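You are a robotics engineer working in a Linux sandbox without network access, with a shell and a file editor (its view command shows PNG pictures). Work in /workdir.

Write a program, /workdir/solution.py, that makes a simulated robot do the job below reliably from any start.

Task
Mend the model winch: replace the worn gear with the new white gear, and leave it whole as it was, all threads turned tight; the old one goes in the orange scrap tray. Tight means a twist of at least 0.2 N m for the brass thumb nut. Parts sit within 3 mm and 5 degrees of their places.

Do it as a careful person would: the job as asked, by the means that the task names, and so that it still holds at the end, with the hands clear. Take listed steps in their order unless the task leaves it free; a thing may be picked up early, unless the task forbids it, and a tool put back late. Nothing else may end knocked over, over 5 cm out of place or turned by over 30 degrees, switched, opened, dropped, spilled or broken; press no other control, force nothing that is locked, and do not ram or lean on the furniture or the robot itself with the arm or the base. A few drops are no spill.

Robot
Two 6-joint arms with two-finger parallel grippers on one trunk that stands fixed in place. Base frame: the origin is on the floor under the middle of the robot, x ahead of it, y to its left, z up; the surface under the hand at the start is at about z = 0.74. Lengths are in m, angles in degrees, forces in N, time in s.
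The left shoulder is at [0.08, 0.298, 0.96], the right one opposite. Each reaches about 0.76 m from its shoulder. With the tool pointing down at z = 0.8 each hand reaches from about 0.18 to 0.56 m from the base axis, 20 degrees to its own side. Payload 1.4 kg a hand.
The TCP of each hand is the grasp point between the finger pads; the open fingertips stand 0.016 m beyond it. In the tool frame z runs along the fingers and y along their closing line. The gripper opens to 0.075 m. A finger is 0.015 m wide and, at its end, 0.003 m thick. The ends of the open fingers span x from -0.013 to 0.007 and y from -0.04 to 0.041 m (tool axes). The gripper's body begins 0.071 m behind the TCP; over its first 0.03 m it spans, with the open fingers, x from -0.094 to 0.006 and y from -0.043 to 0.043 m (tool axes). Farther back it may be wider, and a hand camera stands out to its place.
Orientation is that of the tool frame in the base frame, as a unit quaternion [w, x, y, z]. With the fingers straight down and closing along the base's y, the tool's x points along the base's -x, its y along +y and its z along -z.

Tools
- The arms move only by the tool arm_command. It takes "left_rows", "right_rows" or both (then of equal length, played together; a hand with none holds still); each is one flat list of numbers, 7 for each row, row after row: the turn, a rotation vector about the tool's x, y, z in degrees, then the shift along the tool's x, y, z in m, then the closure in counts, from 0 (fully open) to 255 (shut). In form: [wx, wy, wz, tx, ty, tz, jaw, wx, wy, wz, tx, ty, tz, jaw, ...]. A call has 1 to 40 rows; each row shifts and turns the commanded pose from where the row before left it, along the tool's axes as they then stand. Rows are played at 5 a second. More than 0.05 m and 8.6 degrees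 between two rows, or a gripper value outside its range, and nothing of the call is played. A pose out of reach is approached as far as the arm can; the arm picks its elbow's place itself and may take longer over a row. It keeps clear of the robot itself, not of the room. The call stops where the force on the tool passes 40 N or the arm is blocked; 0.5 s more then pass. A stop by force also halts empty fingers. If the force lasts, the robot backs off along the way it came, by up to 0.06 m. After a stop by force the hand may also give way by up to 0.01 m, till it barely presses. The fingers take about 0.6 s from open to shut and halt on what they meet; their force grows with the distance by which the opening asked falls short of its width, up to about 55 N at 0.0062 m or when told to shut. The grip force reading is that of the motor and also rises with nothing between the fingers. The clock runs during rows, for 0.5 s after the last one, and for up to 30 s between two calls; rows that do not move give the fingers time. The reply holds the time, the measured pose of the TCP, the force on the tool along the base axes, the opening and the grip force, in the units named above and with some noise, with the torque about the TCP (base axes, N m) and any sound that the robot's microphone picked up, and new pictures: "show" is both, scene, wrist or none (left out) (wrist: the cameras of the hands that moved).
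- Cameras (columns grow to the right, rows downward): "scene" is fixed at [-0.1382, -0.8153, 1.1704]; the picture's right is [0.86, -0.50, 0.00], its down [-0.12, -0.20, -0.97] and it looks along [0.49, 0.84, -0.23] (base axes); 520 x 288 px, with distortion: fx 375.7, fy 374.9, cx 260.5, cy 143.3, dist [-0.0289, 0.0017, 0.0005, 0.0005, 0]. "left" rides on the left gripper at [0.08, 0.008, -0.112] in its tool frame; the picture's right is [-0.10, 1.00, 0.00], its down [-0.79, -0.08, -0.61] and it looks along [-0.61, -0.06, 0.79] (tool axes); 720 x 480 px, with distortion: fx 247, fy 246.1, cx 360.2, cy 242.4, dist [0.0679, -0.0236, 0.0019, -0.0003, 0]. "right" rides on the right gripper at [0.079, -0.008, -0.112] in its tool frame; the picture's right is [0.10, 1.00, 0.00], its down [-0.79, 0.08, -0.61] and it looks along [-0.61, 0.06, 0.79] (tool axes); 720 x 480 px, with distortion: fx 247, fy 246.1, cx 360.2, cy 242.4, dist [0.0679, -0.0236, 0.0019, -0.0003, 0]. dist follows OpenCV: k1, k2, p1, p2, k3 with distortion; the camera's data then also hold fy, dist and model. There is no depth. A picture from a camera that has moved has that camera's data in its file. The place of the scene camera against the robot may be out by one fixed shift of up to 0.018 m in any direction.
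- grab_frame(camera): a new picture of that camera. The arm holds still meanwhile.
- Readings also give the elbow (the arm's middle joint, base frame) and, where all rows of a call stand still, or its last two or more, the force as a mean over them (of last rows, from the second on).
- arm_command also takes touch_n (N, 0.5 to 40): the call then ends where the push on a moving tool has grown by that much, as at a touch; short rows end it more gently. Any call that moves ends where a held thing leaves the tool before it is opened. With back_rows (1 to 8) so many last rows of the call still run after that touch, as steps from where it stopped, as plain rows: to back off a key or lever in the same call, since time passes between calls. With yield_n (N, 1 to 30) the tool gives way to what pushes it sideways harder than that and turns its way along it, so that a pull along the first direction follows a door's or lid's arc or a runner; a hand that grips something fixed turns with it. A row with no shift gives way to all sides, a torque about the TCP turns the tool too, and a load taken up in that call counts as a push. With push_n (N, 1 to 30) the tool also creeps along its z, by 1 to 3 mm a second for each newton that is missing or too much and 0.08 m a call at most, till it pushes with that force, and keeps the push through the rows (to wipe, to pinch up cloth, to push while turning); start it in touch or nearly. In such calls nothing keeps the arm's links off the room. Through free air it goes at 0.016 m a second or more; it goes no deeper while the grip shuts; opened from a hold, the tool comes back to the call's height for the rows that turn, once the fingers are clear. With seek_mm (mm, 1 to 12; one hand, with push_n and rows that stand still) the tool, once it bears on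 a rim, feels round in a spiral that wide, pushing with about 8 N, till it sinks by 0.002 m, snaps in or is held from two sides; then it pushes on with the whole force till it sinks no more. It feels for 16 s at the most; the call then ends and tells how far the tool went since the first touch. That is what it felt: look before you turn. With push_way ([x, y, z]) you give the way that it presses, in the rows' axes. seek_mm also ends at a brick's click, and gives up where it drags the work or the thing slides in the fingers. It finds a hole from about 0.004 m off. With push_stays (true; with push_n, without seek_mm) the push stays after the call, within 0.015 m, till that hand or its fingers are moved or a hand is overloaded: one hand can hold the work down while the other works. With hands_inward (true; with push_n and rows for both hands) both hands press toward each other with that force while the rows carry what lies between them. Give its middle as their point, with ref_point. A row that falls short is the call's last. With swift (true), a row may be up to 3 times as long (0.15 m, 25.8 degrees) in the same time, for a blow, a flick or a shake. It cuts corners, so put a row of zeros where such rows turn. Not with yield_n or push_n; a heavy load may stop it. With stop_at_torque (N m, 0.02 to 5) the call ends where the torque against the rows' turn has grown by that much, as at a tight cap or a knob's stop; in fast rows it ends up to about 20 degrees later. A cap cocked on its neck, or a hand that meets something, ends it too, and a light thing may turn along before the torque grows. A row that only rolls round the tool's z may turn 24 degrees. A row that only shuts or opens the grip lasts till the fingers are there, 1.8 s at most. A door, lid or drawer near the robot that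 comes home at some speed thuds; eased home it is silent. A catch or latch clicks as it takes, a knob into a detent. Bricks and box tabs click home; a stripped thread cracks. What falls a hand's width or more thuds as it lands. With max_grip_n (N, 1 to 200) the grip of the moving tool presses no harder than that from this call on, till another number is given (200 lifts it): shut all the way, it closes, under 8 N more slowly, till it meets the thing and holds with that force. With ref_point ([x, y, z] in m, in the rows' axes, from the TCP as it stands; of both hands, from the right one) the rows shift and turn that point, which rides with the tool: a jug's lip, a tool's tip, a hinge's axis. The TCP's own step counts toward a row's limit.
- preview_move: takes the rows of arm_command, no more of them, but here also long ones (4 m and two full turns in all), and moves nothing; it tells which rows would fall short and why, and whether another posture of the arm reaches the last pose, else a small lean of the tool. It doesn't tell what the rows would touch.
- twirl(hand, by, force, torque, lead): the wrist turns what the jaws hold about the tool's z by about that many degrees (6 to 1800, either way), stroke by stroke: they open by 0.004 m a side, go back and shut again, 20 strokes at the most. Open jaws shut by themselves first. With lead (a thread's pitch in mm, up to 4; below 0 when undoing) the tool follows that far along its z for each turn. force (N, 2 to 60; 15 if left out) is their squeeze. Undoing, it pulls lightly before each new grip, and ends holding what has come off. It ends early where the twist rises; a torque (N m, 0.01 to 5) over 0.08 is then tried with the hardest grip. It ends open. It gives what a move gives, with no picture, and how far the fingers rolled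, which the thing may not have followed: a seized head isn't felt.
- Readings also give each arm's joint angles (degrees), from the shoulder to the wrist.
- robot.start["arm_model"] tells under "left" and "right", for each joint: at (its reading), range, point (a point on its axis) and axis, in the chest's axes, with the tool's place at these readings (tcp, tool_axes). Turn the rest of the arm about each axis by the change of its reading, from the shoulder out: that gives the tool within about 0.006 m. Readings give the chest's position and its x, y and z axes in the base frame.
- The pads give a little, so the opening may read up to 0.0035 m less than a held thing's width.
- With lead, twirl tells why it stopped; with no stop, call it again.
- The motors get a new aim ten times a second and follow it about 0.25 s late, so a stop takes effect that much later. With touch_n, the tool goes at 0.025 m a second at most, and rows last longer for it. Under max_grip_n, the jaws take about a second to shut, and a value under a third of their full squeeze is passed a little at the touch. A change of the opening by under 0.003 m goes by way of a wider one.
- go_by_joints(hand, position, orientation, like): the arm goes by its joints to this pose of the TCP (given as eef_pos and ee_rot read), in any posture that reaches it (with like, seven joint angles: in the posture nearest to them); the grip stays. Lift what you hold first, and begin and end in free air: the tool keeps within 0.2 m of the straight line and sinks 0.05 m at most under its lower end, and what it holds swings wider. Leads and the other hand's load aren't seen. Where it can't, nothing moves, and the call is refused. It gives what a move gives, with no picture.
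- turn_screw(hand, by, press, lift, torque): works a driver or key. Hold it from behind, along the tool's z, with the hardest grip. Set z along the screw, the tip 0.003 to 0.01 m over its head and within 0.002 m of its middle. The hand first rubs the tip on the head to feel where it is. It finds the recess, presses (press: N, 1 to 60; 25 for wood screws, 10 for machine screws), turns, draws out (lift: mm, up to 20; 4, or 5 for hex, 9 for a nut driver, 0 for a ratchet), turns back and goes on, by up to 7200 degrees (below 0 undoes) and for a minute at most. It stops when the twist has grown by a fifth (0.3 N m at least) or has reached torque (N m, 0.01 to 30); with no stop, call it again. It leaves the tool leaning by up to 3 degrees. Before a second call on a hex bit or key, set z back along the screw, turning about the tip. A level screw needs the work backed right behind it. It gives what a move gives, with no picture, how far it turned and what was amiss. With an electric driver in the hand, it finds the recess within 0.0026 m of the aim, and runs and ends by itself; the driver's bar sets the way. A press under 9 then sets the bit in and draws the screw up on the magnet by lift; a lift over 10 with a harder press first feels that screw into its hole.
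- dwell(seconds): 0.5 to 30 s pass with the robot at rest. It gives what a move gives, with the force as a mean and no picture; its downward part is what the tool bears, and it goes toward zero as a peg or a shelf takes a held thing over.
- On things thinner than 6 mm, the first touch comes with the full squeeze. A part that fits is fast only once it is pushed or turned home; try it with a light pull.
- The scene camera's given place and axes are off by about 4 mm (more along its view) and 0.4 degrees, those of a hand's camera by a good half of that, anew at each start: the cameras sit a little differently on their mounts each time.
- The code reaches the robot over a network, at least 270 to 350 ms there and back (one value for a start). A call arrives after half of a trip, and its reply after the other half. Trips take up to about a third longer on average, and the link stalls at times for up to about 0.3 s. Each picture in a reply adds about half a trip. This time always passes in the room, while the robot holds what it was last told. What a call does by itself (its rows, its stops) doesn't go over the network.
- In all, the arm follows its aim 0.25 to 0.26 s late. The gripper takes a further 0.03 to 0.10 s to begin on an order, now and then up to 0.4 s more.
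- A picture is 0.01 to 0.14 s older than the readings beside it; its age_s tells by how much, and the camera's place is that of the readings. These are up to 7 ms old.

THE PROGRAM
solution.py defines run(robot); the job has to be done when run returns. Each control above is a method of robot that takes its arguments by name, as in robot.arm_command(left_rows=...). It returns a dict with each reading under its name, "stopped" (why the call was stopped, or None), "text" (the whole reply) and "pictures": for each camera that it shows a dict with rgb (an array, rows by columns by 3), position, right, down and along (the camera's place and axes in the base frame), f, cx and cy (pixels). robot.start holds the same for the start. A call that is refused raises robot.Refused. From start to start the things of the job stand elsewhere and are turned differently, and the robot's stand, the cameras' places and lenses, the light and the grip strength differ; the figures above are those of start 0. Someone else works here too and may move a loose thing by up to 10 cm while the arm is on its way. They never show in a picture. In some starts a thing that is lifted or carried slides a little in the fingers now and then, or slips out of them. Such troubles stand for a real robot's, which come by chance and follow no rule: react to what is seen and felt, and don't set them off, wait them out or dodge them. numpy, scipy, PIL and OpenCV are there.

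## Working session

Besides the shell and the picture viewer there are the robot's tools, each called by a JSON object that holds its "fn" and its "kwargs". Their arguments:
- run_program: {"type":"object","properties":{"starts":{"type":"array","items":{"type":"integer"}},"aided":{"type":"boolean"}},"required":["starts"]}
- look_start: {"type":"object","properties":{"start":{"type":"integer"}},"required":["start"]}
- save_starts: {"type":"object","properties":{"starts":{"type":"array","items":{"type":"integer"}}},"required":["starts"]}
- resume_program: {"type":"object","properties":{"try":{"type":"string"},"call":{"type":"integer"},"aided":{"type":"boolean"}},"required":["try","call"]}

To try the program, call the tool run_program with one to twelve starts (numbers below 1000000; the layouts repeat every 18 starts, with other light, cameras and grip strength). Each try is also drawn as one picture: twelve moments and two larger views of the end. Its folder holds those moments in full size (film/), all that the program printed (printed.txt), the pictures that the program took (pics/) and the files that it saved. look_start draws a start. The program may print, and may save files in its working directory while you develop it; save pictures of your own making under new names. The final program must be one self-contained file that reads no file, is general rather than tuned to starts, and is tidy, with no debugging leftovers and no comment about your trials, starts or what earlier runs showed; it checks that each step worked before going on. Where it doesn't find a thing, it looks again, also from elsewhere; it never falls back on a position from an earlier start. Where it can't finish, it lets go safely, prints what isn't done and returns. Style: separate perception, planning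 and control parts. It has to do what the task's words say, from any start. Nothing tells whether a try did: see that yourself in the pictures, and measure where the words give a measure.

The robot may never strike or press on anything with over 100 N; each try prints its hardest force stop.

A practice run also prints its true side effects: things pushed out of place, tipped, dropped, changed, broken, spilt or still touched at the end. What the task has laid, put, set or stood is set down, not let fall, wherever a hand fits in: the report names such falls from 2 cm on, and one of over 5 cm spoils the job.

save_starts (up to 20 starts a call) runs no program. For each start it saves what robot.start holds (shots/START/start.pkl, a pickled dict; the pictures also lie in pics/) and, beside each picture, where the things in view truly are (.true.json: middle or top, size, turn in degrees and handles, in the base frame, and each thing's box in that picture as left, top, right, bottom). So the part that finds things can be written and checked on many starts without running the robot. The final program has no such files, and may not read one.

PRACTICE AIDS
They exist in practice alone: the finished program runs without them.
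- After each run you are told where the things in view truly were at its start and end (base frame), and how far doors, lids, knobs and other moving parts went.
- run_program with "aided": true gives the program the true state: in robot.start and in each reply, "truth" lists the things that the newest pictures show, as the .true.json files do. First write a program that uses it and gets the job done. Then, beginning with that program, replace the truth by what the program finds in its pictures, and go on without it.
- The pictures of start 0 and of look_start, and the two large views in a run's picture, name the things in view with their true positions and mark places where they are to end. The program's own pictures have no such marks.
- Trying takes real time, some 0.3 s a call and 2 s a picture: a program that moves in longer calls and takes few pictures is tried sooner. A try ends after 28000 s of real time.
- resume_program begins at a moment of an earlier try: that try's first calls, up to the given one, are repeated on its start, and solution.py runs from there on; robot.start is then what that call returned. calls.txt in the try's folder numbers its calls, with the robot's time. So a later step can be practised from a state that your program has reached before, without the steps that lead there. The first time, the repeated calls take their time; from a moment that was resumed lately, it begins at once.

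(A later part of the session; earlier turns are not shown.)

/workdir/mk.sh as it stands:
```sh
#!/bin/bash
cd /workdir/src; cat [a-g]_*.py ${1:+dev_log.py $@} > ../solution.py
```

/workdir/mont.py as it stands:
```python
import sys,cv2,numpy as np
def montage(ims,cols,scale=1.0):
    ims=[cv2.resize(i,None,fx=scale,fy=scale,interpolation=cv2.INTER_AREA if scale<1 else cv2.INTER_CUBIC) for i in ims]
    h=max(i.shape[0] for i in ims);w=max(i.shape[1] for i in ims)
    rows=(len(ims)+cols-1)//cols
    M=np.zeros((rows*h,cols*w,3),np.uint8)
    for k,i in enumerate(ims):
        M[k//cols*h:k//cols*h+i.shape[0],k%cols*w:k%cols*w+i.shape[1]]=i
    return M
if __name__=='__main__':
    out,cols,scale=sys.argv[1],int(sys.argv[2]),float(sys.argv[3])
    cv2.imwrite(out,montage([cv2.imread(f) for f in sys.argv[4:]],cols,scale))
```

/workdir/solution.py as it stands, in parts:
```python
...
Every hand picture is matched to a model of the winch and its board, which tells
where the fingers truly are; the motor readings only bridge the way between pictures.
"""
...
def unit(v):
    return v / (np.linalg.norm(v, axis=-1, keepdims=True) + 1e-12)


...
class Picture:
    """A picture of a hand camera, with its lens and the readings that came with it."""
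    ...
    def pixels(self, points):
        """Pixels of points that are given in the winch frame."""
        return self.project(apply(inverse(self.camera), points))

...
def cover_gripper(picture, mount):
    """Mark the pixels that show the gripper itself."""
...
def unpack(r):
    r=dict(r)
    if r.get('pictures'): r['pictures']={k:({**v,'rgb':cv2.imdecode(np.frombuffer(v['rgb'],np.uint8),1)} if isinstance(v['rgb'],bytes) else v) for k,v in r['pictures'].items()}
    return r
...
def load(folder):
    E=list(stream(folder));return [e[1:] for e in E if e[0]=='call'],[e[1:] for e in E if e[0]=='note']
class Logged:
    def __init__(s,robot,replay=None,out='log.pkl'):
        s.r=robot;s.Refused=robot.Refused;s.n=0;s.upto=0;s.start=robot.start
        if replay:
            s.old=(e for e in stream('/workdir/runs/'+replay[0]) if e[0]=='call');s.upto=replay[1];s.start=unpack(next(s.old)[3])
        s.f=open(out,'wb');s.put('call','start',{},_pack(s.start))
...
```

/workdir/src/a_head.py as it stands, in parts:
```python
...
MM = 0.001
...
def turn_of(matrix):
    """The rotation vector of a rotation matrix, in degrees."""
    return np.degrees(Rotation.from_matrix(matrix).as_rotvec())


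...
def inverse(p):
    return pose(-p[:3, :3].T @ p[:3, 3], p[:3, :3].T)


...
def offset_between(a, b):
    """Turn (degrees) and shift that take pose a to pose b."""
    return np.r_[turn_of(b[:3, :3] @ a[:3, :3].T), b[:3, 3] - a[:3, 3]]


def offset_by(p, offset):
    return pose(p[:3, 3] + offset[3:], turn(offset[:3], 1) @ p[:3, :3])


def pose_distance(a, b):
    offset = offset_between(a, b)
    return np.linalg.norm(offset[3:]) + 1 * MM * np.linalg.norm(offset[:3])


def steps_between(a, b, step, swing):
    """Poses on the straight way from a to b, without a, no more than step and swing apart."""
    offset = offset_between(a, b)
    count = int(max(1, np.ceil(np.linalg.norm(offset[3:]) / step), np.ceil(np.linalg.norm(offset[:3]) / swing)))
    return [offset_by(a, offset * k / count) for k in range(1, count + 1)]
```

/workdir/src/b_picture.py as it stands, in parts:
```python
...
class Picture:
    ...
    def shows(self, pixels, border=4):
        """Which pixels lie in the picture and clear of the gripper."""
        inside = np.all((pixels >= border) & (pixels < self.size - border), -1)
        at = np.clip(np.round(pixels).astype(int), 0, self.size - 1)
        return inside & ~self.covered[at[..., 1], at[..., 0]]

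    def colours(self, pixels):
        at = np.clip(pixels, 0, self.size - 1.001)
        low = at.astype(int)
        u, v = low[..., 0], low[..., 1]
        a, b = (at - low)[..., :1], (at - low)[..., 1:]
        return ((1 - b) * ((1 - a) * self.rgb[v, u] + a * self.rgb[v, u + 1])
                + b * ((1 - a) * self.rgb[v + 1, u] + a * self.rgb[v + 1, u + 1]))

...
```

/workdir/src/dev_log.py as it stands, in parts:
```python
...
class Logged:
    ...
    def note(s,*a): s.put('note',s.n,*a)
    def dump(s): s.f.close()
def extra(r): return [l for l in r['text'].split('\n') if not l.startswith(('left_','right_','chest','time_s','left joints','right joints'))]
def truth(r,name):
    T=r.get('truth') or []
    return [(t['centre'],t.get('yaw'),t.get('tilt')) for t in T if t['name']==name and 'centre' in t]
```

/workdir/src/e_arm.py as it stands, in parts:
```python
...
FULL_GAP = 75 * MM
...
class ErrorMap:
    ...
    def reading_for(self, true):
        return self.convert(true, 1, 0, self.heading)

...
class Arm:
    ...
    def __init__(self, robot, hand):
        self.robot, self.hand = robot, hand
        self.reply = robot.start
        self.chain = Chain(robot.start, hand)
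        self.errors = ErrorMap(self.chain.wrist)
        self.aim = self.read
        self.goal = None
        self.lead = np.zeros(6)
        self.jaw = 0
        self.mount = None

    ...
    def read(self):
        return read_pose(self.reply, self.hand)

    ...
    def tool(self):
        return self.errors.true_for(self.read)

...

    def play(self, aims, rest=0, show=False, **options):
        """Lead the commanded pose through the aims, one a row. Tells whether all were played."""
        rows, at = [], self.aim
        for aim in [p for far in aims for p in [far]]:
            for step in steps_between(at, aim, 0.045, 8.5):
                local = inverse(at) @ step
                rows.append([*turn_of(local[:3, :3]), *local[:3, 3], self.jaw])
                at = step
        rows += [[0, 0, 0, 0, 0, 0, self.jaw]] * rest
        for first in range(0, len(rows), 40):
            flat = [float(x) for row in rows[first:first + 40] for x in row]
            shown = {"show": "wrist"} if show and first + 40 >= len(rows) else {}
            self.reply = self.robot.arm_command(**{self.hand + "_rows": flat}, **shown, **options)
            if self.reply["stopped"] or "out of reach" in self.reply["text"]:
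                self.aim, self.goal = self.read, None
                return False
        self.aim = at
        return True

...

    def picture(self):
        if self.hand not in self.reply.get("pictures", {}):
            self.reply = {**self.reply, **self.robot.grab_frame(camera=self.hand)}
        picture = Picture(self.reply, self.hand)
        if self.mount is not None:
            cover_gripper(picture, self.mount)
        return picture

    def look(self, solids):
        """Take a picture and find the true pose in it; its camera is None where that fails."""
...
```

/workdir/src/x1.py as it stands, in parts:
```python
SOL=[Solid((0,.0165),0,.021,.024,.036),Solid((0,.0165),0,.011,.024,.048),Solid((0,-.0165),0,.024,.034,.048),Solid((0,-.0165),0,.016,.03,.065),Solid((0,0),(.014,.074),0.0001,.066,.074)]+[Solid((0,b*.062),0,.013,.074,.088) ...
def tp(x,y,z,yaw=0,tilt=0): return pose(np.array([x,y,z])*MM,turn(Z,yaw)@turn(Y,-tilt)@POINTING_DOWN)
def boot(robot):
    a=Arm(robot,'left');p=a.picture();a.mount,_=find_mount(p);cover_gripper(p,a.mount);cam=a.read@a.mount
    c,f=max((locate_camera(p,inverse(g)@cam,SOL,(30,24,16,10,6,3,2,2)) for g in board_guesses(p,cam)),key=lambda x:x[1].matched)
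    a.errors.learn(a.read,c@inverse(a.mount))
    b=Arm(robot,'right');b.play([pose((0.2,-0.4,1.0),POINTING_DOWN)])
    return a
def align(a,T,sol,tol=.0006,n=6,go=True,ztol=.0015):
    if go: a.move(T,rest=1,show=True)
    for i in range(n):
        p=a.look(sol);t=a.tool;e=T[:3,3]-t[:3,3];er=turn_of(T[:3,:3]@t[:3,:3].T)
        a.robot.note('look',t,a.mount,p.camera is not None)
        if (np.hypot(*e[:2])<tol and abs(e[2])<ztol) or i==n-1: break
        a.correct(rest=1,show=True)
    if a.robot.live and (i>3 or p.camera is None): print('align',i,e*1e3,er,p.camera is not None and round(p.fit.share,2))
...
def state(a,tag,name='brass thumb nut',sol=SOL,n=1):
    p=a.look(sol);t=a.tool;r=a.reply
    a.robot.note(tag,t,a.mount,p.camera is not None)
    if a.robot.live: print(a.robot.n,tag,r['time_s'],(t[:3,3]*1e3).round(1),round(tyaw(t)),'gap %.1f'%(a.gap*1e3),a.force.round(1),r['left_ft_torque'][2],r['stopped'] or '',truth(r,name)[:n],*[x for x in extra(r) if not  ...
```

View /workdir/v/a.png

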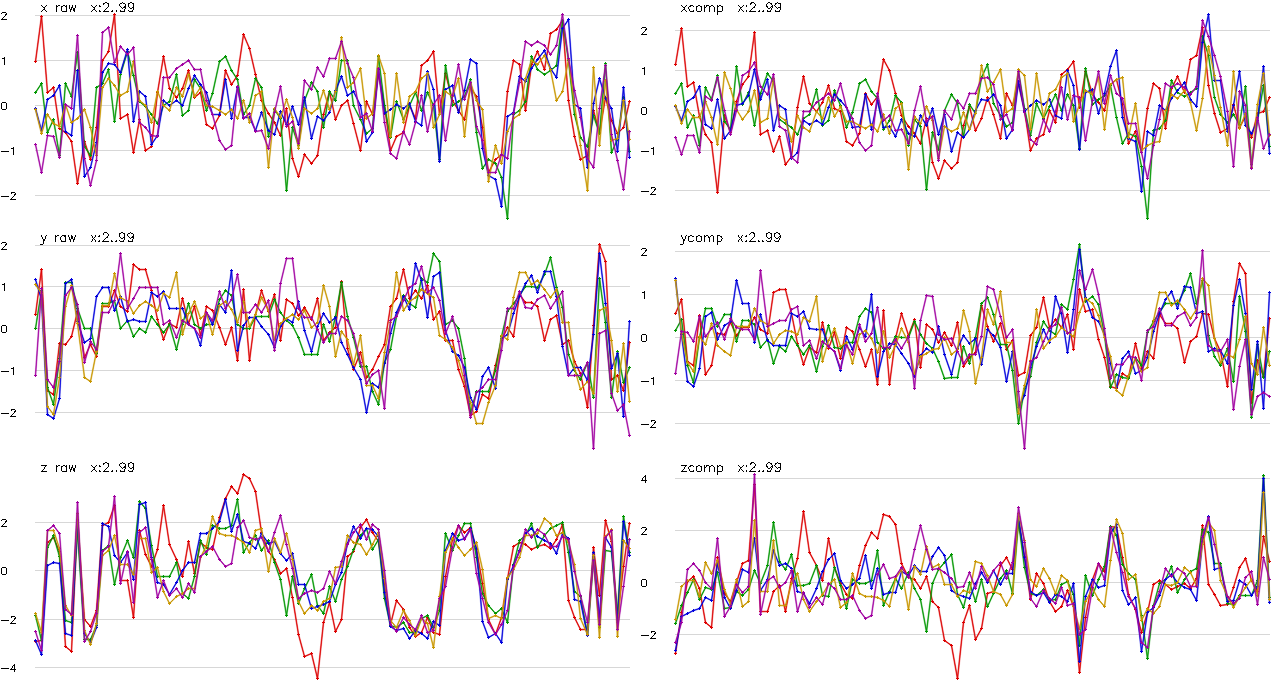

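```bash
cd /workdir; python - <<'E'
s=open('src/e_arm.py').read()
a=s.index("    def play(self");b=s.index("    def picture(self")
s=s[:a]+'''    def play(self, aims, gap=None, rest=0, show=False, **options):
        """Set the jaws, then lead the command through the aims. Tells whether all rows were played."""
        rows, at = [], self.aim
        if gap is not None:
            self.jaw = float(np.clip(255 * (1 - gap / FULL_GAP), 0, 255))
            rows.append([0, 0, 0, 0, 0, 0, self.jaw])
        scale = 3 if options.get("swift") else 1
        for aim in aims:
            for step in steps_between(at, aim, scale * 0.045, scale * 8.5):
                local = inverse(at) @ step
                rows.append([*turn_of(local[:3, :3]), *local[:3, 3], self.jaw])
                at = step
        rows += [[0, 0, 0, 0, 0, 0, self.jaw]] * rest
        for first in range(0, len(rows), 40):
            flat = [float(x) for row in rows[first:first + 40] for x in row]
            shown = {"show": "wrist"} if show and first + 40 >= len(rows) else {}
            self.reply = self.robot.arm_command(**{self.hand + "_rows": flat}, **shown, **options)
            if self.reply["stopped"] or "out of reach" in self.reply["text"]:
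                self.aim, self.goal, self.trim = self.read, None, np.zeros(6)
                return False
        self.aim = at
        return True

    def move(self, *targets, step=0.03, swing=8.0, **how):
        """Go straight through the true poses."""
        aims, at = [], self.tool if self.goal is None else self.goal
        for target in targets:
            for there in steps_between(at, target, step, swing):
                self.trim = self.trim * np.exp(-pose_distance(at, there) / (40 * MM))
                aims.append(offset_by(self.errors.reading_for(there), self.sag + self.trim))
                at = there
        self.goal = at
        return self.play(aims, **how)

    def correct(self, gain=0.9, **how):
        """Lead the command on by what the free hand still lacks to its goal."""
        wanted = self.errors.reading_for(self.goal)
        self.sag += 0.15 * (offset_between(self.read, self.aim) - self.sag)
        aim = offset_by(self.aim, gain * offset_between(self.read, wanted))
        self.trim = offset_between(wanted, aim) - self.sag
        return self.play([aim], **how)

'''+s[b:]
s=s.replace("        self.lead = np.zeros(6)\n","        self.sag, self.trim = np.zeros(6), np.zeros(6)\n")
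open('src/e_arm.py','w').write(s)
E
cat > src/x2.py <<'E'
def unscrew(a,y,y0,y1,sw,back):
    align(a,tp(0,y,112,y0),SOL,.002,2,ztol=.004)
    z=94
    align(a,tp(0,y,z,y0),SOL,.0012,3,ztol=.002)
    for k in range(11):
        mid=(y0+y1)/2
        a.move(tp(0,y,z,mid),tp(0,y,z+.5,y1),swing=sw,swift=True,gap=0,max_grip_n=40);z+=.55
        g=a.gap;e=(a.tool[:3,3]-a.goal[:3,3])*1e3 if a.goal is not None else None
        if k==10: break
        a.move(tp(0,y,z+3,y1-20),tp(0,y,z+3,mid),tp(0,y,z+3,y0+20),tp(0,y,z,y0),swing=back,swift=True,gap=.042,rest=1,show=True)
        p=a.look(SOL);a.robot.note('look',a.tool,a.mount,p.camera is not None)
        e2=(a.tool[:3,3]-tp(0,y,z)[:3,3])*1e3
        print(a.robot.n,a.reply['time_s'],'%.1f'%(g*1e3),e.round(1),e2.round(1),[t[1:] for t in truth(a.reply,'brass thumb nut') if abs(t[0][1]-.085-y*MM)<.01],*extra(a.reply))
        if np.hypot(*e2[:2])>2.5 or abs(e2[2])>3: a.correct()
    a.move(tp(0,y,120,y1),step=.004,rest=2,show=True);state(a,'lift',n=2)
def put(a,x,y,z,yaw,gap,sol,name,high=125):
    t=a.goal.copy();t[2,3]=high*MM
    a.move(t,tp(x,y,high,yaw),tp(x,y,z+12,yaw),rest=1,show=True);state(a,'over',name,sol)
    a.move(tp(x,y,z-4,yaw),step=.004,rest=2,show=True);state(a,'down',name,sol)
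    a.move(tp(x,y,z+10,yaw),tp(x,y,high,yaw),gap=gap,show=True);state(a,'up',name,sol)
def take(a,x,y,z,yaw,gap,sol,name,up=125,force=30):
    a.move(tp(x,y,130,yaw),gap=gap);align(a,tp(x,y,z+22,yaw),sol,.001,3,ztol=.004);align(a,tp(x,y,z,yaw),sol,.0007,4,ztol=.001)
    a.play([],gap=0,max_grip_n=force,show=True);state(a,'grip',name,sol)
    a.move(tp(x,y,z+14,yaw),step=.003,rest=2,show=True);state(a,'lift',name,sol)
    a.move(tp(x,y,up,yaw),step=.005,rest=2,show=True);state(a,'lift',name,sol)
def run(robot):
    robot=Logged(robot)
    try:
        a=boot(robot)
        a.move(tp(-20,30,140),gap=.042,show=True);a.look(SOL)
        unscrew(a,62,-120,90,12,17);put(a,-90,130,20,0,.045,SOL,'brass thumb nut')
        unscrew(a,-62,-135,75,17,25);put(a,-90,-110,20,0,.045,SOL,'brass thumb nut')
        take(a,0,5,83,-90,.046,SOL[:5],'bearing bar');put(a,-115,5,22.3,-90,.046,SOL[:4],'bearing bar')
        take(a,0,-16.5,72,-90,.052,SOL[:4],'winch drum',up=135);put(a,0,150,48,-90,.055,SOL[:2],'winch drum',135)
        take(a,0,16.5,54,-90,.04,SOL[:2],'worn gear');put(a,19,-178,34,-90,.04,[],'worn gear')
        for x,y,z,yaw,t in ((0,0,110,0,20),(0,0,110,-90,20),(0,-16,95,0,40),(0,62,105,0,40),(0,150,70,-30,0),(0,150,60,-30,35),(-90,130,40,0,0),(-115,0,50,-90,0),(75,-46,50,-60,0)):
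            g=a.goal.copy();g[2,3]=.125
            a.move(g,tp(x,y,125,yaw,t),tp(x,y,z,yaw,t),gap=.075,rest=1,show=True);p=a.look([]);robot.note('photo',a.tool,a.mount,p.camera is not None)
        g=a.goal.copy();g[2,3]=.135;a.move(g)
    finally: robot.dump()
E
./mk.sh x1.py x2.py
```

```text
(no output)
```

{"fn": "run_program", "kwargs": {"starts": [8], "aided": true}}

```text
start 8: the program crashed; ended at 324 s after 103 calls; force stops 0; side effects: wn worn was dropped, not set down; picture: runs/013_start8/film.png
truly, at the start (base frame, m): white gear middle [0.505, 0.039, 0.765], turned 19.0 degrees; winch drum middle [0.43, 0.068, 0.798], turned -90.0 degrees; bearing bar middle [0.43, 0.085, 0.823], turned -90.0 degrees; brass thumb nut middle [0.43, 0.147, 0.834], turned -90.0 degrees; brass thumb nut middle [0.43, 0.023, 0.834], turned -90.0 degrees; worn gear middle [0.43, 0.101, 0.789], turned -90.0 degrees; orange scrap tray top [0.449, -0.093, 0.757], turned -107.0 degrees; winch housing middle [0.43, 0.085, 0.796], turned -90.0 degrees; winch repair board middle [0.39, 0.085, 0.75], turned -90.0 degrees; orange scrap tray middle [0.449, -0.093, 0.763], turned -107.0 degrees; winch leaflet middle [0.678, 0.241, 0.873], turned -96.0 degrees; folded club t-shirt middle [0.39, -0.313, 0.771], turned -89.0 degrees; folded club t-shirt middle [0.398, -0.308, 0.75], turned -91.0 degrees
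truly, at the end (base frame, m): white gear middle [0.505, 0.039, 0.765], turned 19.0 degrees; winch drum middle [0.43, 0.226, 0.774], turned -90.0 degrees; bearing bar middle [0.314, 0.086, 0.764], turned -90.0 degrees; brass thumb nut middle [0.342, 0.214, 0.76], turned -40.0 degrees; brass thumb nut middle [0.342, -0.028, 0.76], turned -17.0 degrees; worn gear middle [0.46, -0.008, 0.767], turned -12.0 degrees; orange scrap tray top [0.448, -0.096, 0.757], turned -104.0 degrees; winch housing middle [0.43, 0.086, 0.796], turned -90.0 degrees; orange scrap tray middle [0.448, -0.096, 0.763], turned -104.0 degrees; winch repair board middle [0.39, 0.085, 0.75], turned -90.0 degrees; teal club t-shirt middle [0.704, -0.107, 0.775], its own corners (two of the hem, then the upper outer ends) [[0.73, -0.15, 0.741], [0.693, -0.11, 0.741], [0.729, 0.003, 0.741], [0.738, -0.077, 0.741]], the middle of its top edge [0.723, -0.083, 0.806], 16% lying open; folded club t-shirt middle [0.39, -0.313, 0.771], turned -89.0 degrees; folded club t-shirt middle [0.398, -0.308, 0.75], turned -91.0 degrees; winch leaflet middle [0.678, 0.241, 0.873], turned -96.0 degrees
ap 27.4 [-1.3  0.7 -1.5] -0.02  [([0.43, 0.085, 0.857], -90.0, 1)]
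75 over 265.0 [-116.8    6.5   33.6] -90 gap 27.4 [ 0.4  1.  -0.3] -0.01  [([0.314, 0.086, 0.776], -90.0, 0)]
76 down 267.3 [-116.6    6.4   22.3] -90 gap 27.4 [-1.1  0.8  3. ] 0.0  [([0.314, 0.086, 0.765], -90.0, 0)]
77 up 269.8 [-115.5    5.5  122.3] -90 gap 45.4 [-1.3  1.2 -1.2] -0.03  [([0.314, 0.086, 0.764], -90.0, 0)]
86 grip 284.7 [ -0.1 -15.1  69.7] -90 gap 32.7 [ 1.3 -1.  -0.4] -0.03  [([0.429, 0.069, 0.799], -90.0, 0)]
87 lift 287.2 [  0.2 -15.4  81.2] -90 gap 32.7 [-0.2  0.3 -1. ] 0.02  [([0.43, 0.069, 0.81], -90.0, 0)]
88 lift 290.7 [  0.  -16.1 128.7] -90 gap 32.7 [ 0.5  0.3 -1. ] -0.03  [([0.429, 0.068, 0.857], -90.0, 0)]
89 over 294.1 [  0.4 150.9  61.1] -90 gap 32.7 [ 0.   0.6 -0.3] 0.0  [([0.43, 0.231, 0.79], -91.0, 9)]
90 down 296.4 [  0.9 149.7  45.6] -90 gap 32.7 [-0.1 -0.2  2.2] 0.0  [([0.43, 0.231, 0.775], -91.0, 9)]
91 up 298.8 [  0.1 153.  132.9] -90 gap 54.8 [-1.3  0.8 -1.2] 0.07  [([0.43, 0.226, 0.774], -90.0, 0)]
98 grip 311.5 [ 0.1 16.2 52.5] -90 gap 16.3 [-1.2  1.   0.1] -0.01  [([0.43, 0.102, 0.79], -91.0, 0)]
99 lift 314.0 [ 0.  16.4 61.4] -90 gap 16.3 [ 0.   0.4 -0.7] -0.03  [([0.429, 0.102, 0.799], -91.0, 0)]
100 lift 317.9 [ -1.1  17.3 120.1] -90 gap 16.3 [-0.4  0.7 -0.9] 0.0  [([0.428, 0.103, 0.858], -91.0, 0)]
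101 over 320.1 [ 12.5 -77.7 127. ] -90 gap 16.3 [ 1.3 -0.6  0.5] 0.0  [([0.442, 0.008, 0.864], -91.0, 1)] left hand out of reach, approached as far as the arm can: row 5 (row 5: joint 4 at its end (1 is at the shoulder); short by 0.018 m and 0.0 degrees)
102 down 322.2 [  8.2 -85.1 108.2] -90 gap 16.3 [ 0.7 -0.9  0. ] -0.03  [([0.438, 0.001, 0.846], -91.0, 0)] left hand out of reach, approached as far as the arm can: row 5 (row 5: joint 4 at its end (1 is at the shoulder); short by 0.004 m and 0.0 degrees)
103 up 324.0 [  9.6 -93.8 107.6] -90 gap 40.2 [-0.4 -0.4  0.9] 0.02  [([0.46, -0.008, 0.767], -13.0, 131)] left hand out of reach, approached as far as the arm can: row 2 (row 2: joint 4 at its end (1 is at the shoulder); short by 0.018 m and 0.0 degrees)
Traceback (most recent call last):
  File "solution.py", line 729, in run
    g=a.goal.copy();g[2,3]=.125
      ^^^^^^^^^^^
AttributeError: 'NoneType' object has no attribute 'copy'
```

```bash
cd /workdir; head -36 runs/013_start8/printed.txt | cut -c1-170; cat > pics.py <<'E'
import sys
exec(open('/workdir/solution.py').read())
from mont import montage
# pics.py folder out cols scale x0,y0,x1,y1 calls...
log,notes=load(sys.argv[1]);x0,y0,x1,y1=map(int,sys.argv[5].split(','));ims=[]
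for c in sys.argv[6:]:
    r=unpack(log[int(c)][2]);im=list(r['pictures'].values())[0]['rgb'][::-1,::-1,::-1][y0:y1,x0:x1].copy()
    cv2.putText(im,c,(2,12),0,.4,(0,255,255));ims.append(im)
cv2.imwrite(sys.argv[2],montage(ims,int(sys.argv[3]),float(sys.argv[4])))
E
python pics.py runs/013_start8 v/a.png 3 2 250,190,470,380 74 78 86 87 88 91 92 99 100
```

```text
8 23.8 24.9 [ 0.6 -0.4 -2. ] [ 0.1  2.2 -4. ] [(119.0, 0)]
11 34.5 24.9 [ 1.1  0.1 -0. ] [ 0.4  0.1 -1.2] [(-31.0, 0)]
13 44.5 24.9 [ 0.6 -0.7 -1.6] [-0.1  1.  -0.8] [(178.0, 0)]
15 54.6 24.9 [ 0.1  0.6 -1.9] [ 1.2  1.1 -1.5] [(27.0, 0)]
17 64.4 24.7 [ 0.6 -1.7 -2.5] [ 0.5  1.4 -1.1] [(-124.0, 0)]
19 74.4 24.7 [ 0.5 -1.3 -1.7] [ 0.1  1.2 -2.5] [(85.0, 0)]
21 84.4 24.9 [-0.  -0.8 -2.2] [ 1.1  1.  -1.7] [(-66.0, 0)]
23 94.1 24.8 [ 0.7 -1.1 -1.8] [ 0.8  0.5 -1.8] [(142.0, 0)]
25 103.7 24.6 [-0.  -0.  -2.3] [ 1.6  1.3 -2.5] [(-9.0, 0)]
27 113.5 24.5 [ 1.2 -1.  -2.6] [ 1.3  1.1 -2.1] [(-161.0, 0)]
29 lift 121.6 [ -1.3  62.  115.3] 90 gap 24.3 [ 0.4  0.3 -0.8] -0.03  [([0.429, 0.147, 0.858], 48.0, 1), ([0.43, 0.023, 0.834], -90.0, 0)]
30 over 126.3 [-86.7 129.3  32.2] 0 gap 24.3 [ 0.1 -0.4  0.1] -0.02  [([0.344, 0.213, 0.776], -42.0, 1)]
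31 down 128.7 [-88.5 129.6  18.4] 0 gap 24.3 [-0.1 -0.2  0.1] 0.0  [([0.342, 0.214, 0.762], -42.0, 1)]
32 up 131.2 [-89.8 128.3 121.4] 0 gap 45.3 [ 0.3 -0.2 -0.7] 0.02  [([0.342, 0.214, 0.76], -40.0, 0)]
39 150.2 24.3 [-0.3 -0.6 -2.5] [ 2.4  1.5 -3.3] [(119.0, 0)]
42 159.4 24.4 [-0.4 -0.8 -1.2] [ 1.4  0.5 -3.7] [(-31.0, 0)]
45 168.8 24.4 [ 0.5  1.4 -1.7] [-0.6  1.2 -4.2] [(179.0, 0)]
48 178.0 24.1 [0.6 1.3 0.7] [-0.3  1.2 -2.8] [(30.0, 0)]
50 186.4 24.1 [ 0.3  0.6 -2. ] [ 0.1  1.4 -3.5] [(-120.0, 0)]
53 195.7 24.3 [0.3 0.4 0.9] [-0.6  0.4 -2.5] [(89.0, 0)]
55 204.2 24.4 [ 0.1  0.6 -2.5] [ 0.9  0.8 -1.7] [(-61.0, 0)]
57 212.5 24.4 [-0.  -0.6 -1. ] [-0.1  2.  -2.1] [(147.0, 0)]
59 220.8 24.4 [-0.2  0.3 -2.4] [ 1.1  1.8 -2.8] [(-4.0, 0)]
61 228.9 24.5 [ 0.2 -0.7  1. ] [-0.6  2.1 -1.8] [(-153.0, 0)]
63 lift 235.9 [ -0.8 -61.4 112.8] 75 gap 24.3 [-0.5  0.2 -0.8] -0.01  [([0.342, 0.214, 0.76], -40.0, 0), ([0.428, 0.024, 0.854], 57.0, 0)]
64 over 240.2 [ -89.1 -112.2   33. ] 0 gap 24.4 [ 0.  -0.6 -0.1] -0.01  [([0.342, 0.214, 0.76], -40.0, 0)]
65 down 242.6 [ -88.7 -112.3   19.5] 0 gap 24.3 [-0.4  0.  -0.2] 0.03  [([0.342, 0.214, 0.76], -40.0, 0)]
66 up 245.1 [ -92.2 -115.7  117.4] -1 gap 45.4 [-2.   2.1 -0.5] -0.04  [([0.342, 0.214, 0.76], -40.0, 0)]
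72 grip 256.6 [-0.1  5.3 81.7] -90 gap 27.4 [-0.4  0.3  0.2] -0.03  [([0.429, 0.085, 0.824], -90.0, 0)]
73 lift 259.1 [-0.2  6.1 88.1] -90 gap 27.4 [ 0.4 -0.4 -1.3] 0.01  [([0.429, 0.086, 0.83], -90.0, 1)]
74 lift 261.9 [  1.    5.5 115.3] -90 gap 27.4 [-1.3  0.7 -1.5] -0.02  [([0.43, 0.085, 0.857], -90.0, 1)]
75 over 265.0 [-116.8    6.5   33.6] -90 gap 27.4 [ 0.4  1.  -0.3] -0.01  [([0.314, 0.086, 0.776], -90.0, 0)]
76 down 267.3 [-116.6    6.4   22.3] -90 gap 27.4 [-1.1  0.8  3. ] 0.0  [([0.314, 0.086, 0.765], -90.0, 0)]
77 up 269.8 [-115.5    5.5  122.3] -90 gap 45.4 [-1.3  1.2 -1.2] -0.03  [([0.314, 0.086, 0.764], -90.0, 0)]
86 grip 284.7 [ -0.1 -15.1  69.7] -90 gap 32.7 [ 1.3 -1.  -0.4] -0.03  [([0.429, 0.069, 0.799], -90.0, 0)]
87 lift 287.2 [  0.2 -15.4  81.2] -90 gap 32.7 [-0.2  0.3 -1. ] 0.02  [([0.43, 0.069, 0.81], -90.0, 0)]Traceback (most recent call last):
  File "/workdir/pics.py", line 7, in <module>
    r=unpack(log[int(c)][2]);im=list(r['pictures'].values())[0]['rgb'][::-1,::-1,::-1][y0:y1,x0:x1].copy()
                                ~~~~~~~~~~~~~~~~~~~~~~~~~~~~^^^
IndexError: list index out of range
```

View /workdir/v/a.png

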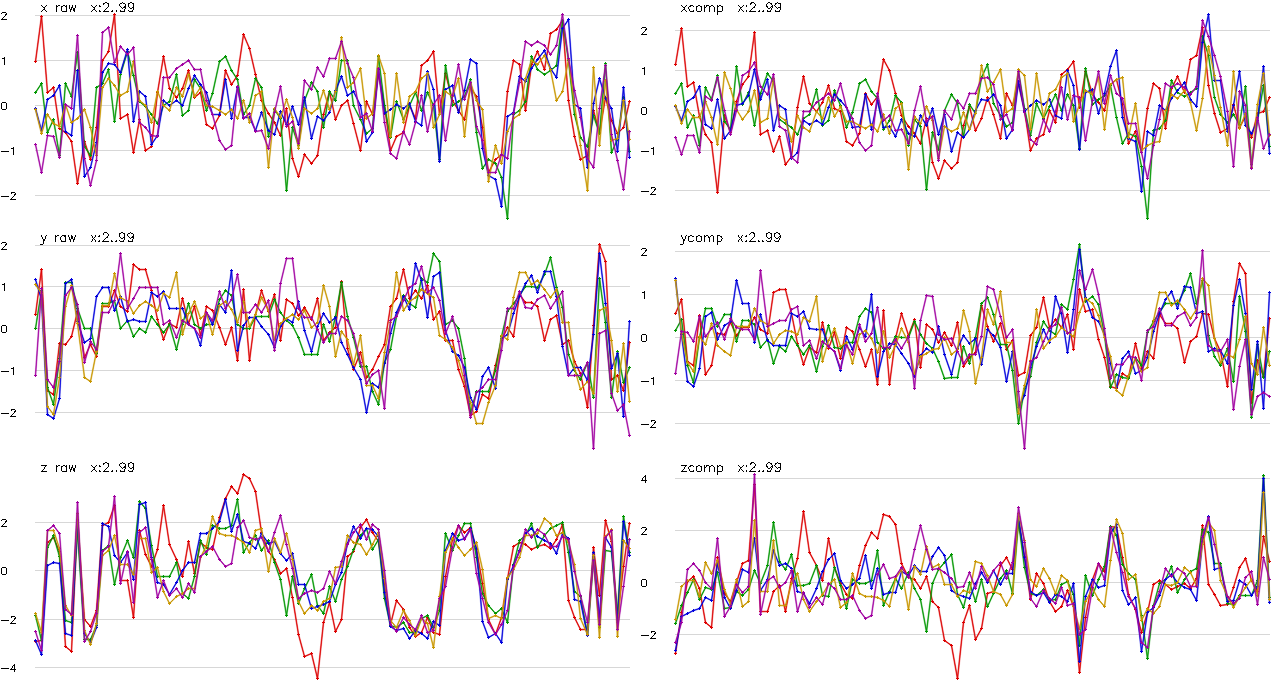

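```bash
cd /workdir; sed -i 's/^    r=unpack(log\[int(c)\]\[2\]);/    c=str(next(i for i in range(int(c),len(log)) if log[i][2].get("pictures")));r=unpack(log[int(c)][2]);/' pics.py; python pics.py runs/013_start8 v/a.png 3 2 250,190,470,380 74 78 86 87 88 91 92 99 100
```

```text
(no output)
```

View /workdir/v/a.png

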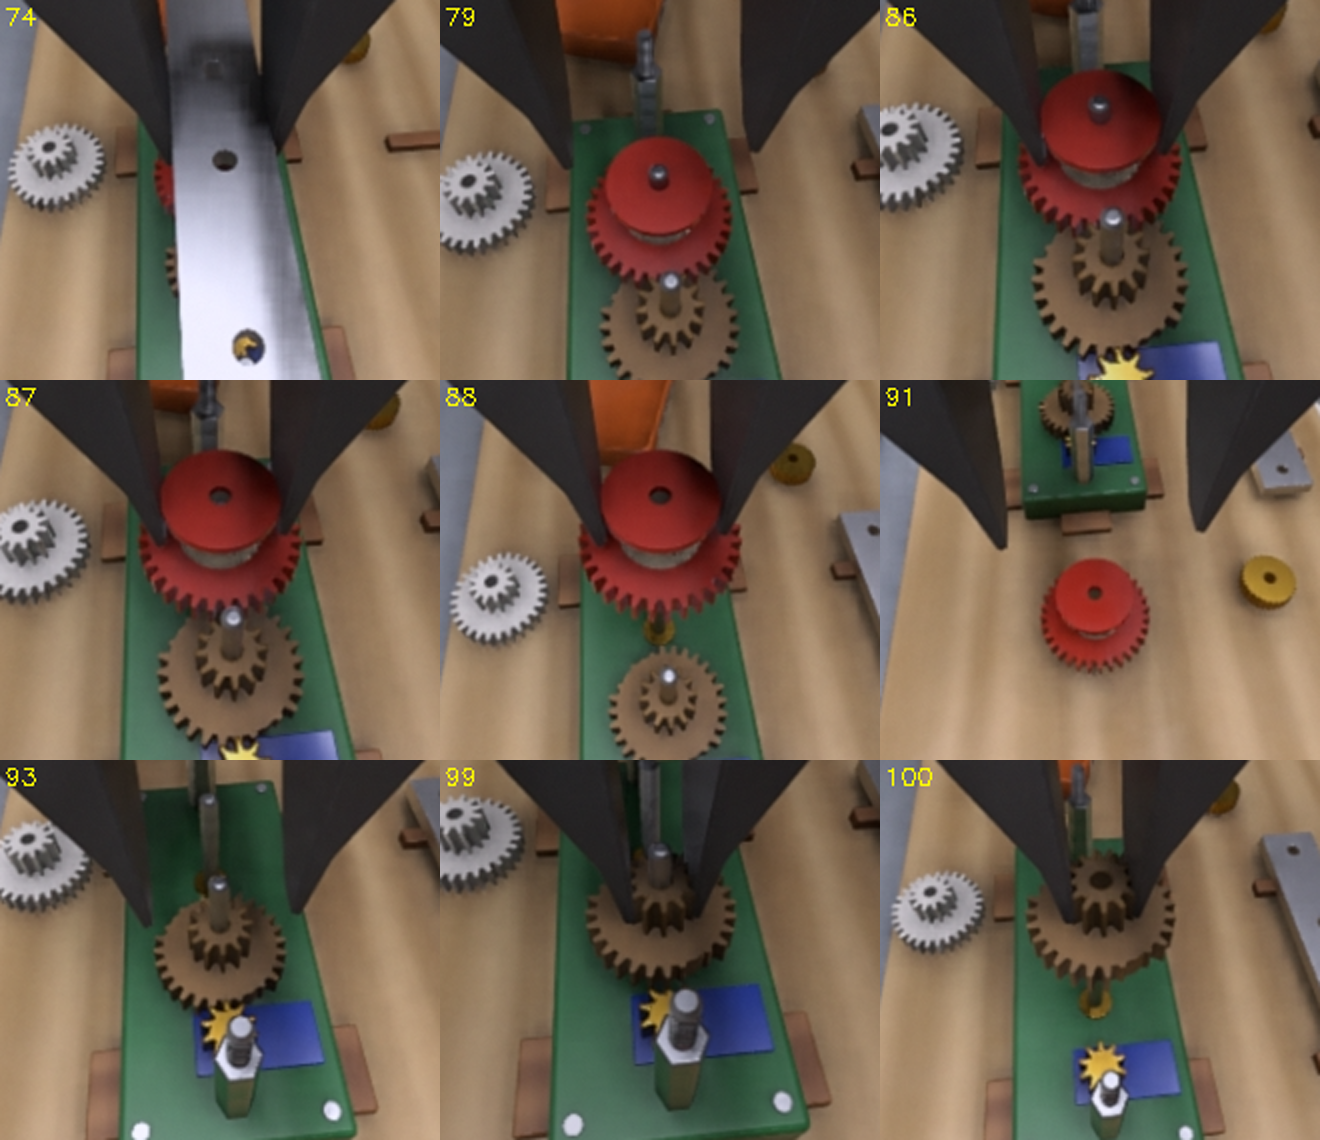

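```bash
cd /workdir; cat > ov.py <<'E'
import sys
exec(open('/workdir/solution.py').read())
from mont import montage
_L={}
def pic(folder,c,hand='left'):
    if folder not in _L: _L.clear();_L[folder]=load('/workdir/runs/'+folder)
    log,notes=_L[folder]
    n=[n for n in notes if n[0]>=c and len(n)>3 and isinstance(n[2],np.ndarray)][0]
    r=unpack(log[n[0]][2]);p=Picture(r,hand);p.mount=n[3];p.tool=n[2];p.camera=n[2]@n[3];cover_gripper(p,n[3]);p.reply=r;p.n=n[0];return p
def view(p,centre,half=15,s=12,plane='top',gain=1.0):
    """rectified view: plane 'top' (level) or 'side' (vertical plane through centre facing the camera)"""
    g=(np.arange(-half*s,half*s)+.5)/s*MM;c=np.array(centre)*MM
    if plane=='top': u,v=-Y,-X
    else:
        d=c-p.camera[:3,3];d[2]=0;d=unit(d);u,v=np.cross(d,Z),-Z
    P=c+g[None,:,None]*u+g[:,None,None]*v;px=p.pixels(P).astype(np.float32)
    im=cv2.remap(p.rgb,px[...,0],px[...,1],cv2.INTER_LANCZOS4);im=np.clip(255*(np.clip(im,0,255)/255*gain)**.75,0,255).astype(np.uint8)[...,::-1].copy()
    def draw(pts,col=(0,255,0)):
        pts=np.array(pts)*MM;e=p.camera[:3,3];n=np.cross(u,v);t=((c-e)@n)/((pts-e)@n);q=e+(pts-e)*t[:,None]-c
        for a in np.stack([q@u,q@v],1)/MM*s+half*s: cv2.circle(im,(int(a[0]),int(a[1])),1,col,-1)
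    cv2.putText(im,str(p.n),(2,12),0,.4,(0,255,255))
    return im,draw
def ring(x,y,z,r,n=24): return [(x+r*np.cos(a),y+r*np.sin(a),z) for a in np.linspace(0,2*np.pi,n,endpoint=False)]
E
python - <<'E'
exec(open('/workdir/ov.py').read())
F='013_start8';ims=[]
for c,cen,half,s,rs in ((94,(0,16.5,33),26,8,[(33,20.5),(48,9)]),(79,(0,-16.5,46),26,8,[(46,23.5),(65,16.5)]),(101,(0,45,33),13,16,[(33,9)]),
    (99,(0,62,84),8,26,[(86,2),(84,3)]),(87,(0,16.5,70),8,26,[(72,2),(70,3)]),(94,(0,16.5,70),8,26,[(72,2),(70,3)])):
    p=pic(F,c);im,d=view(p,cen,half,s,gain=1.3)
    for z,r in rs: d(ring(*cen[:2],z,r))
    ims.append(im)
cv2.imwrite('v/a.png',montage(ims,3))
E
```

```text
(no output)
```

View /workdir/v/a.png

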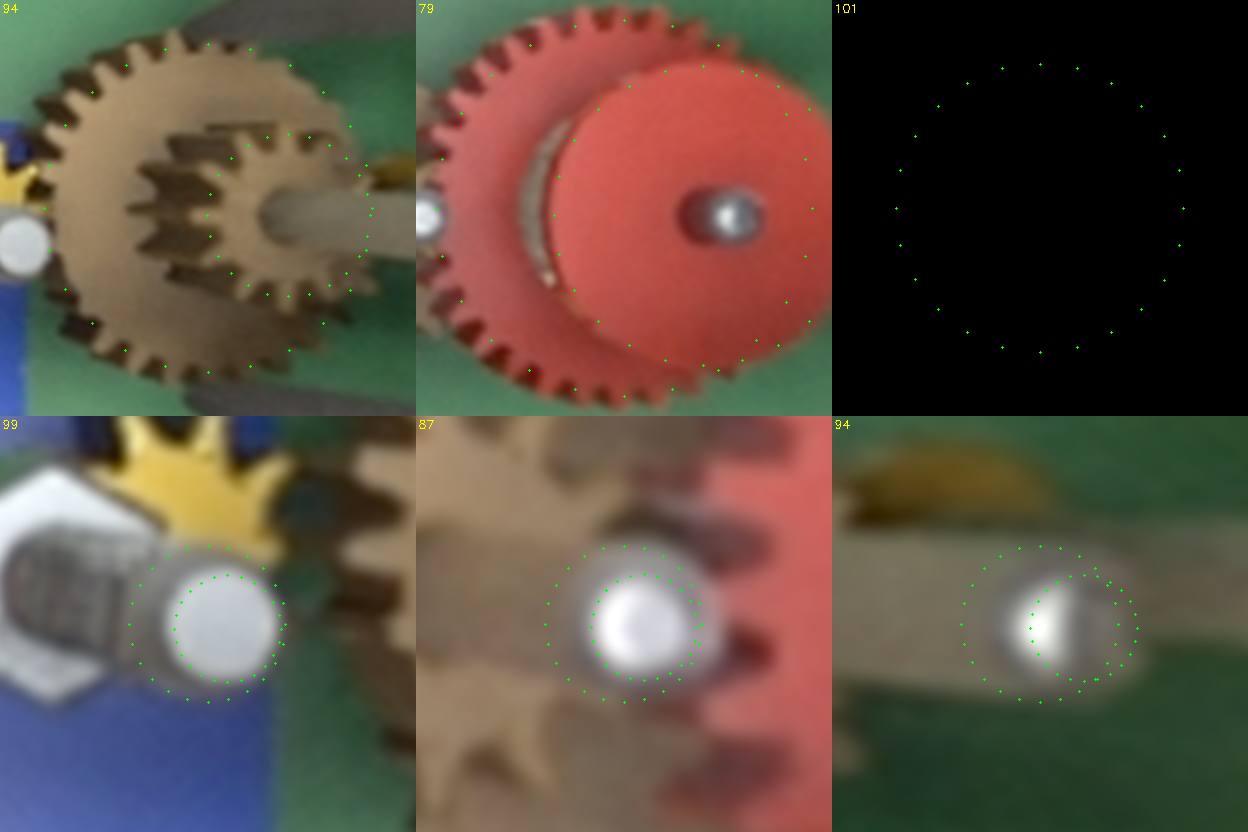

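```bash
cd /workdir; python - <<'E'
exec(open('/workdir/ov.py').read())
F='013_start8';ims=[]
def held(p,z): return (p.tool[:3,3]*1e3+[0,0,z])
p=pic(F,29);c=held(p,-5);im,d=view(p,c,20,8,gain=1.6);d(ring(*c,13));ims.append(im)
p=pic(F,64);c=held(p,-5);im,d=view(p,c,20,8,gain=1.6);d(ring(*c,13));ims.append(im)
p=pic(F,32);c=(-88,129,14);im,d=view(p,c,20,8,gain=1.3);d(ring(*c,13));ims.append(im)
p=pic(F,91);c=(0,141,22);im,d=view(p,c,32,5,gain=1.3);d(ring(*c,24));ims.append(im)
for n in (87,93,100):
    p=pic(F,n);c=(75,-46,10);im,d=view(p,c,26.67,6,gain=1);d(ring(*c,19.5));ims.append(im)
p=pic(F,77);c=(-116,1,15);im,d=view(p,c,80,2,gain=1);ims.append(im)
p=pic(F,76);c=(-116,40,15);im,d=view(p,c,40,4,gain=1);ims.append(im)
p=pic(F,100);c=(0,-16.5,45);im,d=view(p,c,32,5,'side',gain=1.3);ims.append(im)
p=pic(F,75);c=(0,-16.5,45);im,d=view(p,c,32,5,'side',gain=1.3);ims.append(im)
p=pic(F,76);c=(0,30,50);im,d=view(p,c,40,4,'side',gain=1.3);ims.append(im)
cv2.imwrite('v/a.png',montage(ims,4))
import json
for t in json.load(open('shots/10/pics/000_scene.true.json')) if 0 else []: pass
print([t for t in pic(F,76).reply['truth']][:0]);T=json.load(open('shots/10/pics/000_scene.true.json'));T=T if isinstance(T,list) else T['things']
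print([(t['name'],t.get('size'),t.get('foot_top_z'),t.get('tilt')) for t in T])
E
```

```text
[]
[('white gear', [0.041, 0.041, 0.024], [0.753, 0.777], 0), ('winch drum', [0.047, 0.047, 0.041], [0.777, 0.818], 0), ('bearing bar', [0.148, 0.028, 0.008], [0.819, 0.827], 0), ('brass thumb nut', [0.026, 0.026, 0.014], [0.827, 0.841], 0), ('brass thumb nut', [0.026, 0.026, 0.014], [0.827, 0.841], 0), ('worn gear', [0.041, 0.041, 0.024], [0.777, 0.801], 0), ('orange scrap tray', [0.09, 0.07], None, None), ('orange scrap tray', [0.1, 0.08, 0.02], [0.753, 0.773], 0), ('winch repair board', [0.56, 0.28, 0.02], [0.74, 0.76], 0), ('winch housing', [0.15, 0.07, 0.086], [0.753, 0.839], 0), ('folded club t-shirt', [0.215, 0.244, 0.021], [0.761, 0.781], 0), ('folded club t-shirt', [0.215, 0.244, 0.021], [0.738, 0.762], 0), ('winch leaflet', [0.42, 0.193, 0.265], [0.74, 1.005], 0), ('teal club t-shirt', None, None, None)]
```

View /workdir/v/a.png

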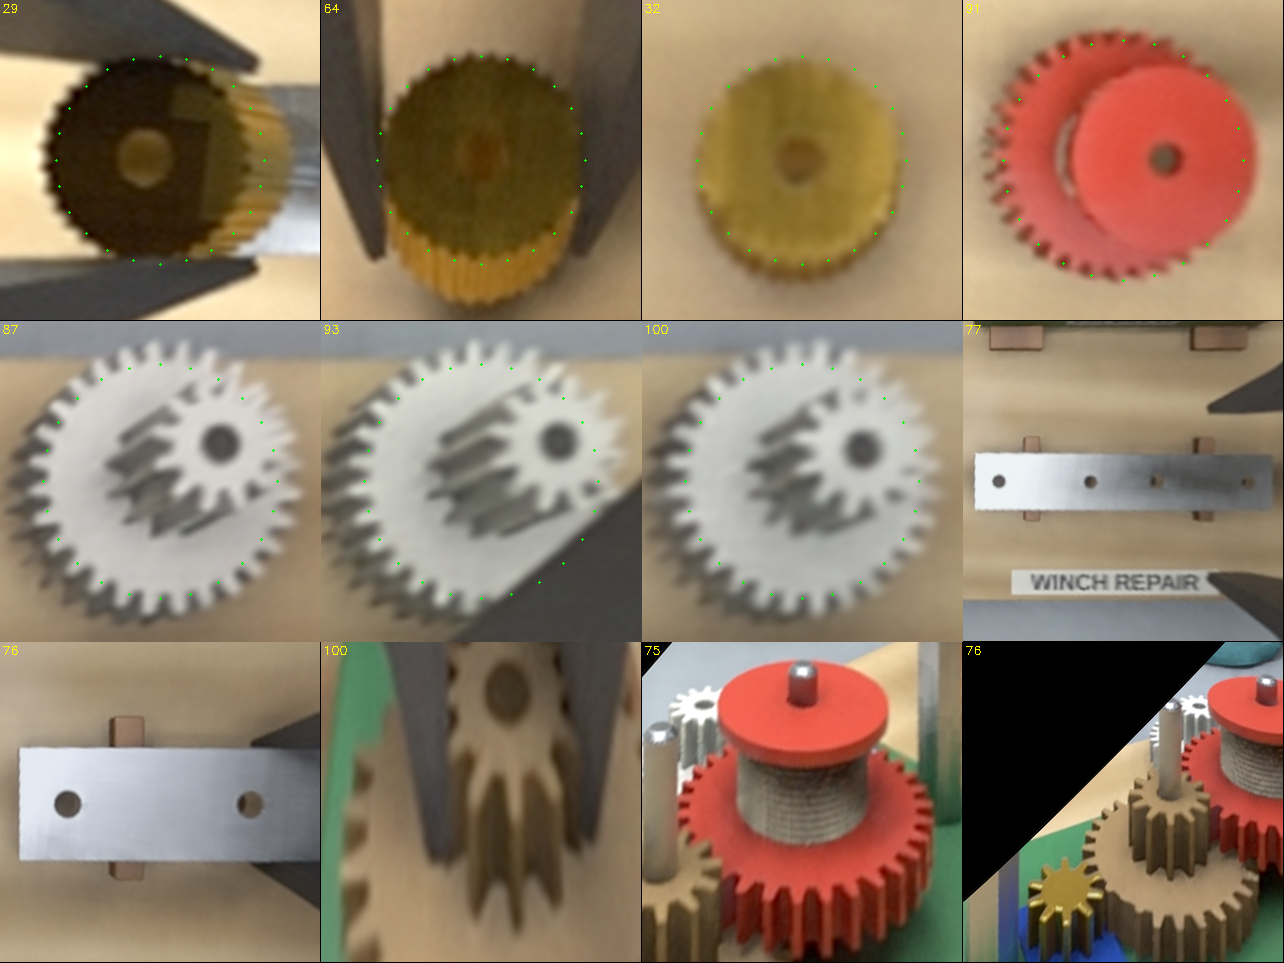

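```bash
cd /workdir; python - <<'E'
exec(open('/workdir/ov.py').read())
from scipy.optimize import minimize
F='013_start8'
th=np.linspace(0,2*np.pi,240,endpoint=False)
def harm(p,x,y,z,R,N):
    P=np.stack([x+R*np.cos(th),y+R*np.sin(th),0*th+z],1)*MM;px=p.pixels(P);v=np.log(p.colours(px).mean(1)+12);v=np.where(p.shows(px),v,np.nan);v=np.nan_to_num(v-np.nanmean(v))
    return (v*np.exp(-1j*N*th)).mean()
def study(name,calls,x0,y0,z0,R0,Ns):
    ps=[pic(F,c) for c in calls]
    for N in Ns:
        best=None
        for dx in (-1,0,1):
          for dy in (-1,0,1):
            r=minimize(lambda v:-sum(abs(harm(p,*v,N)) for p in ps)/len(ps),[x0+dx,y0+dy,z0,R0],method='Nelder-Mead',options=dict(initial_simplex=np.array([x0+dx,y0+dy,z0,R0])+np.vstack([np.zeros(4),np.eye(4)*.7]),xatol=.02,fatol=1e-5))
            if best is None or r.fun<best.fun: best=r
        print(name,N,best.x,round(best.fun,4))
study('white',[3,30,79,87,88,100],75,-46,10,21,(26,28))
study('whitepin',[3,30,79,87,88,100],75,-46,24,9,(12,))
study('drum',[75,76,79,82,86],0,-16.5,46,24,(30,32))
study('worn',[75,76,79,87,94],0,16.5,34,21,(28,))
study('wornpin',[75,76,79,87,94],0,16.5,48,9,(12,))
study('motor',[75,76,88,100],0,45,34,7.5,(10,))
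E
```

```text
white 26 [ 76.07 -46.38   7.19  20.46] -0.0765
white 28 [ 76.06 -47.69   8.4   21.5 ] -0.1084
whitepin 12 [ 76.25 -47.76  22.19   9.21] -0.0848
drum 30 [ -0.3  -15.1   44.8   23.14] -0.0813
drum 32 [ -0.12 -17.02  44.97  23.9 ] -0.095
worn 28 [-0.1  16.32 33.86 20.55] -0.1393
wornpin 12 [-0.05 16.57 48.03  8.54] -0.1537
motor 10 [-0.05 45.04 34.04  6.88] -0.2332<stdin>:6: RuntimeWarning: Mean of empty slice
```

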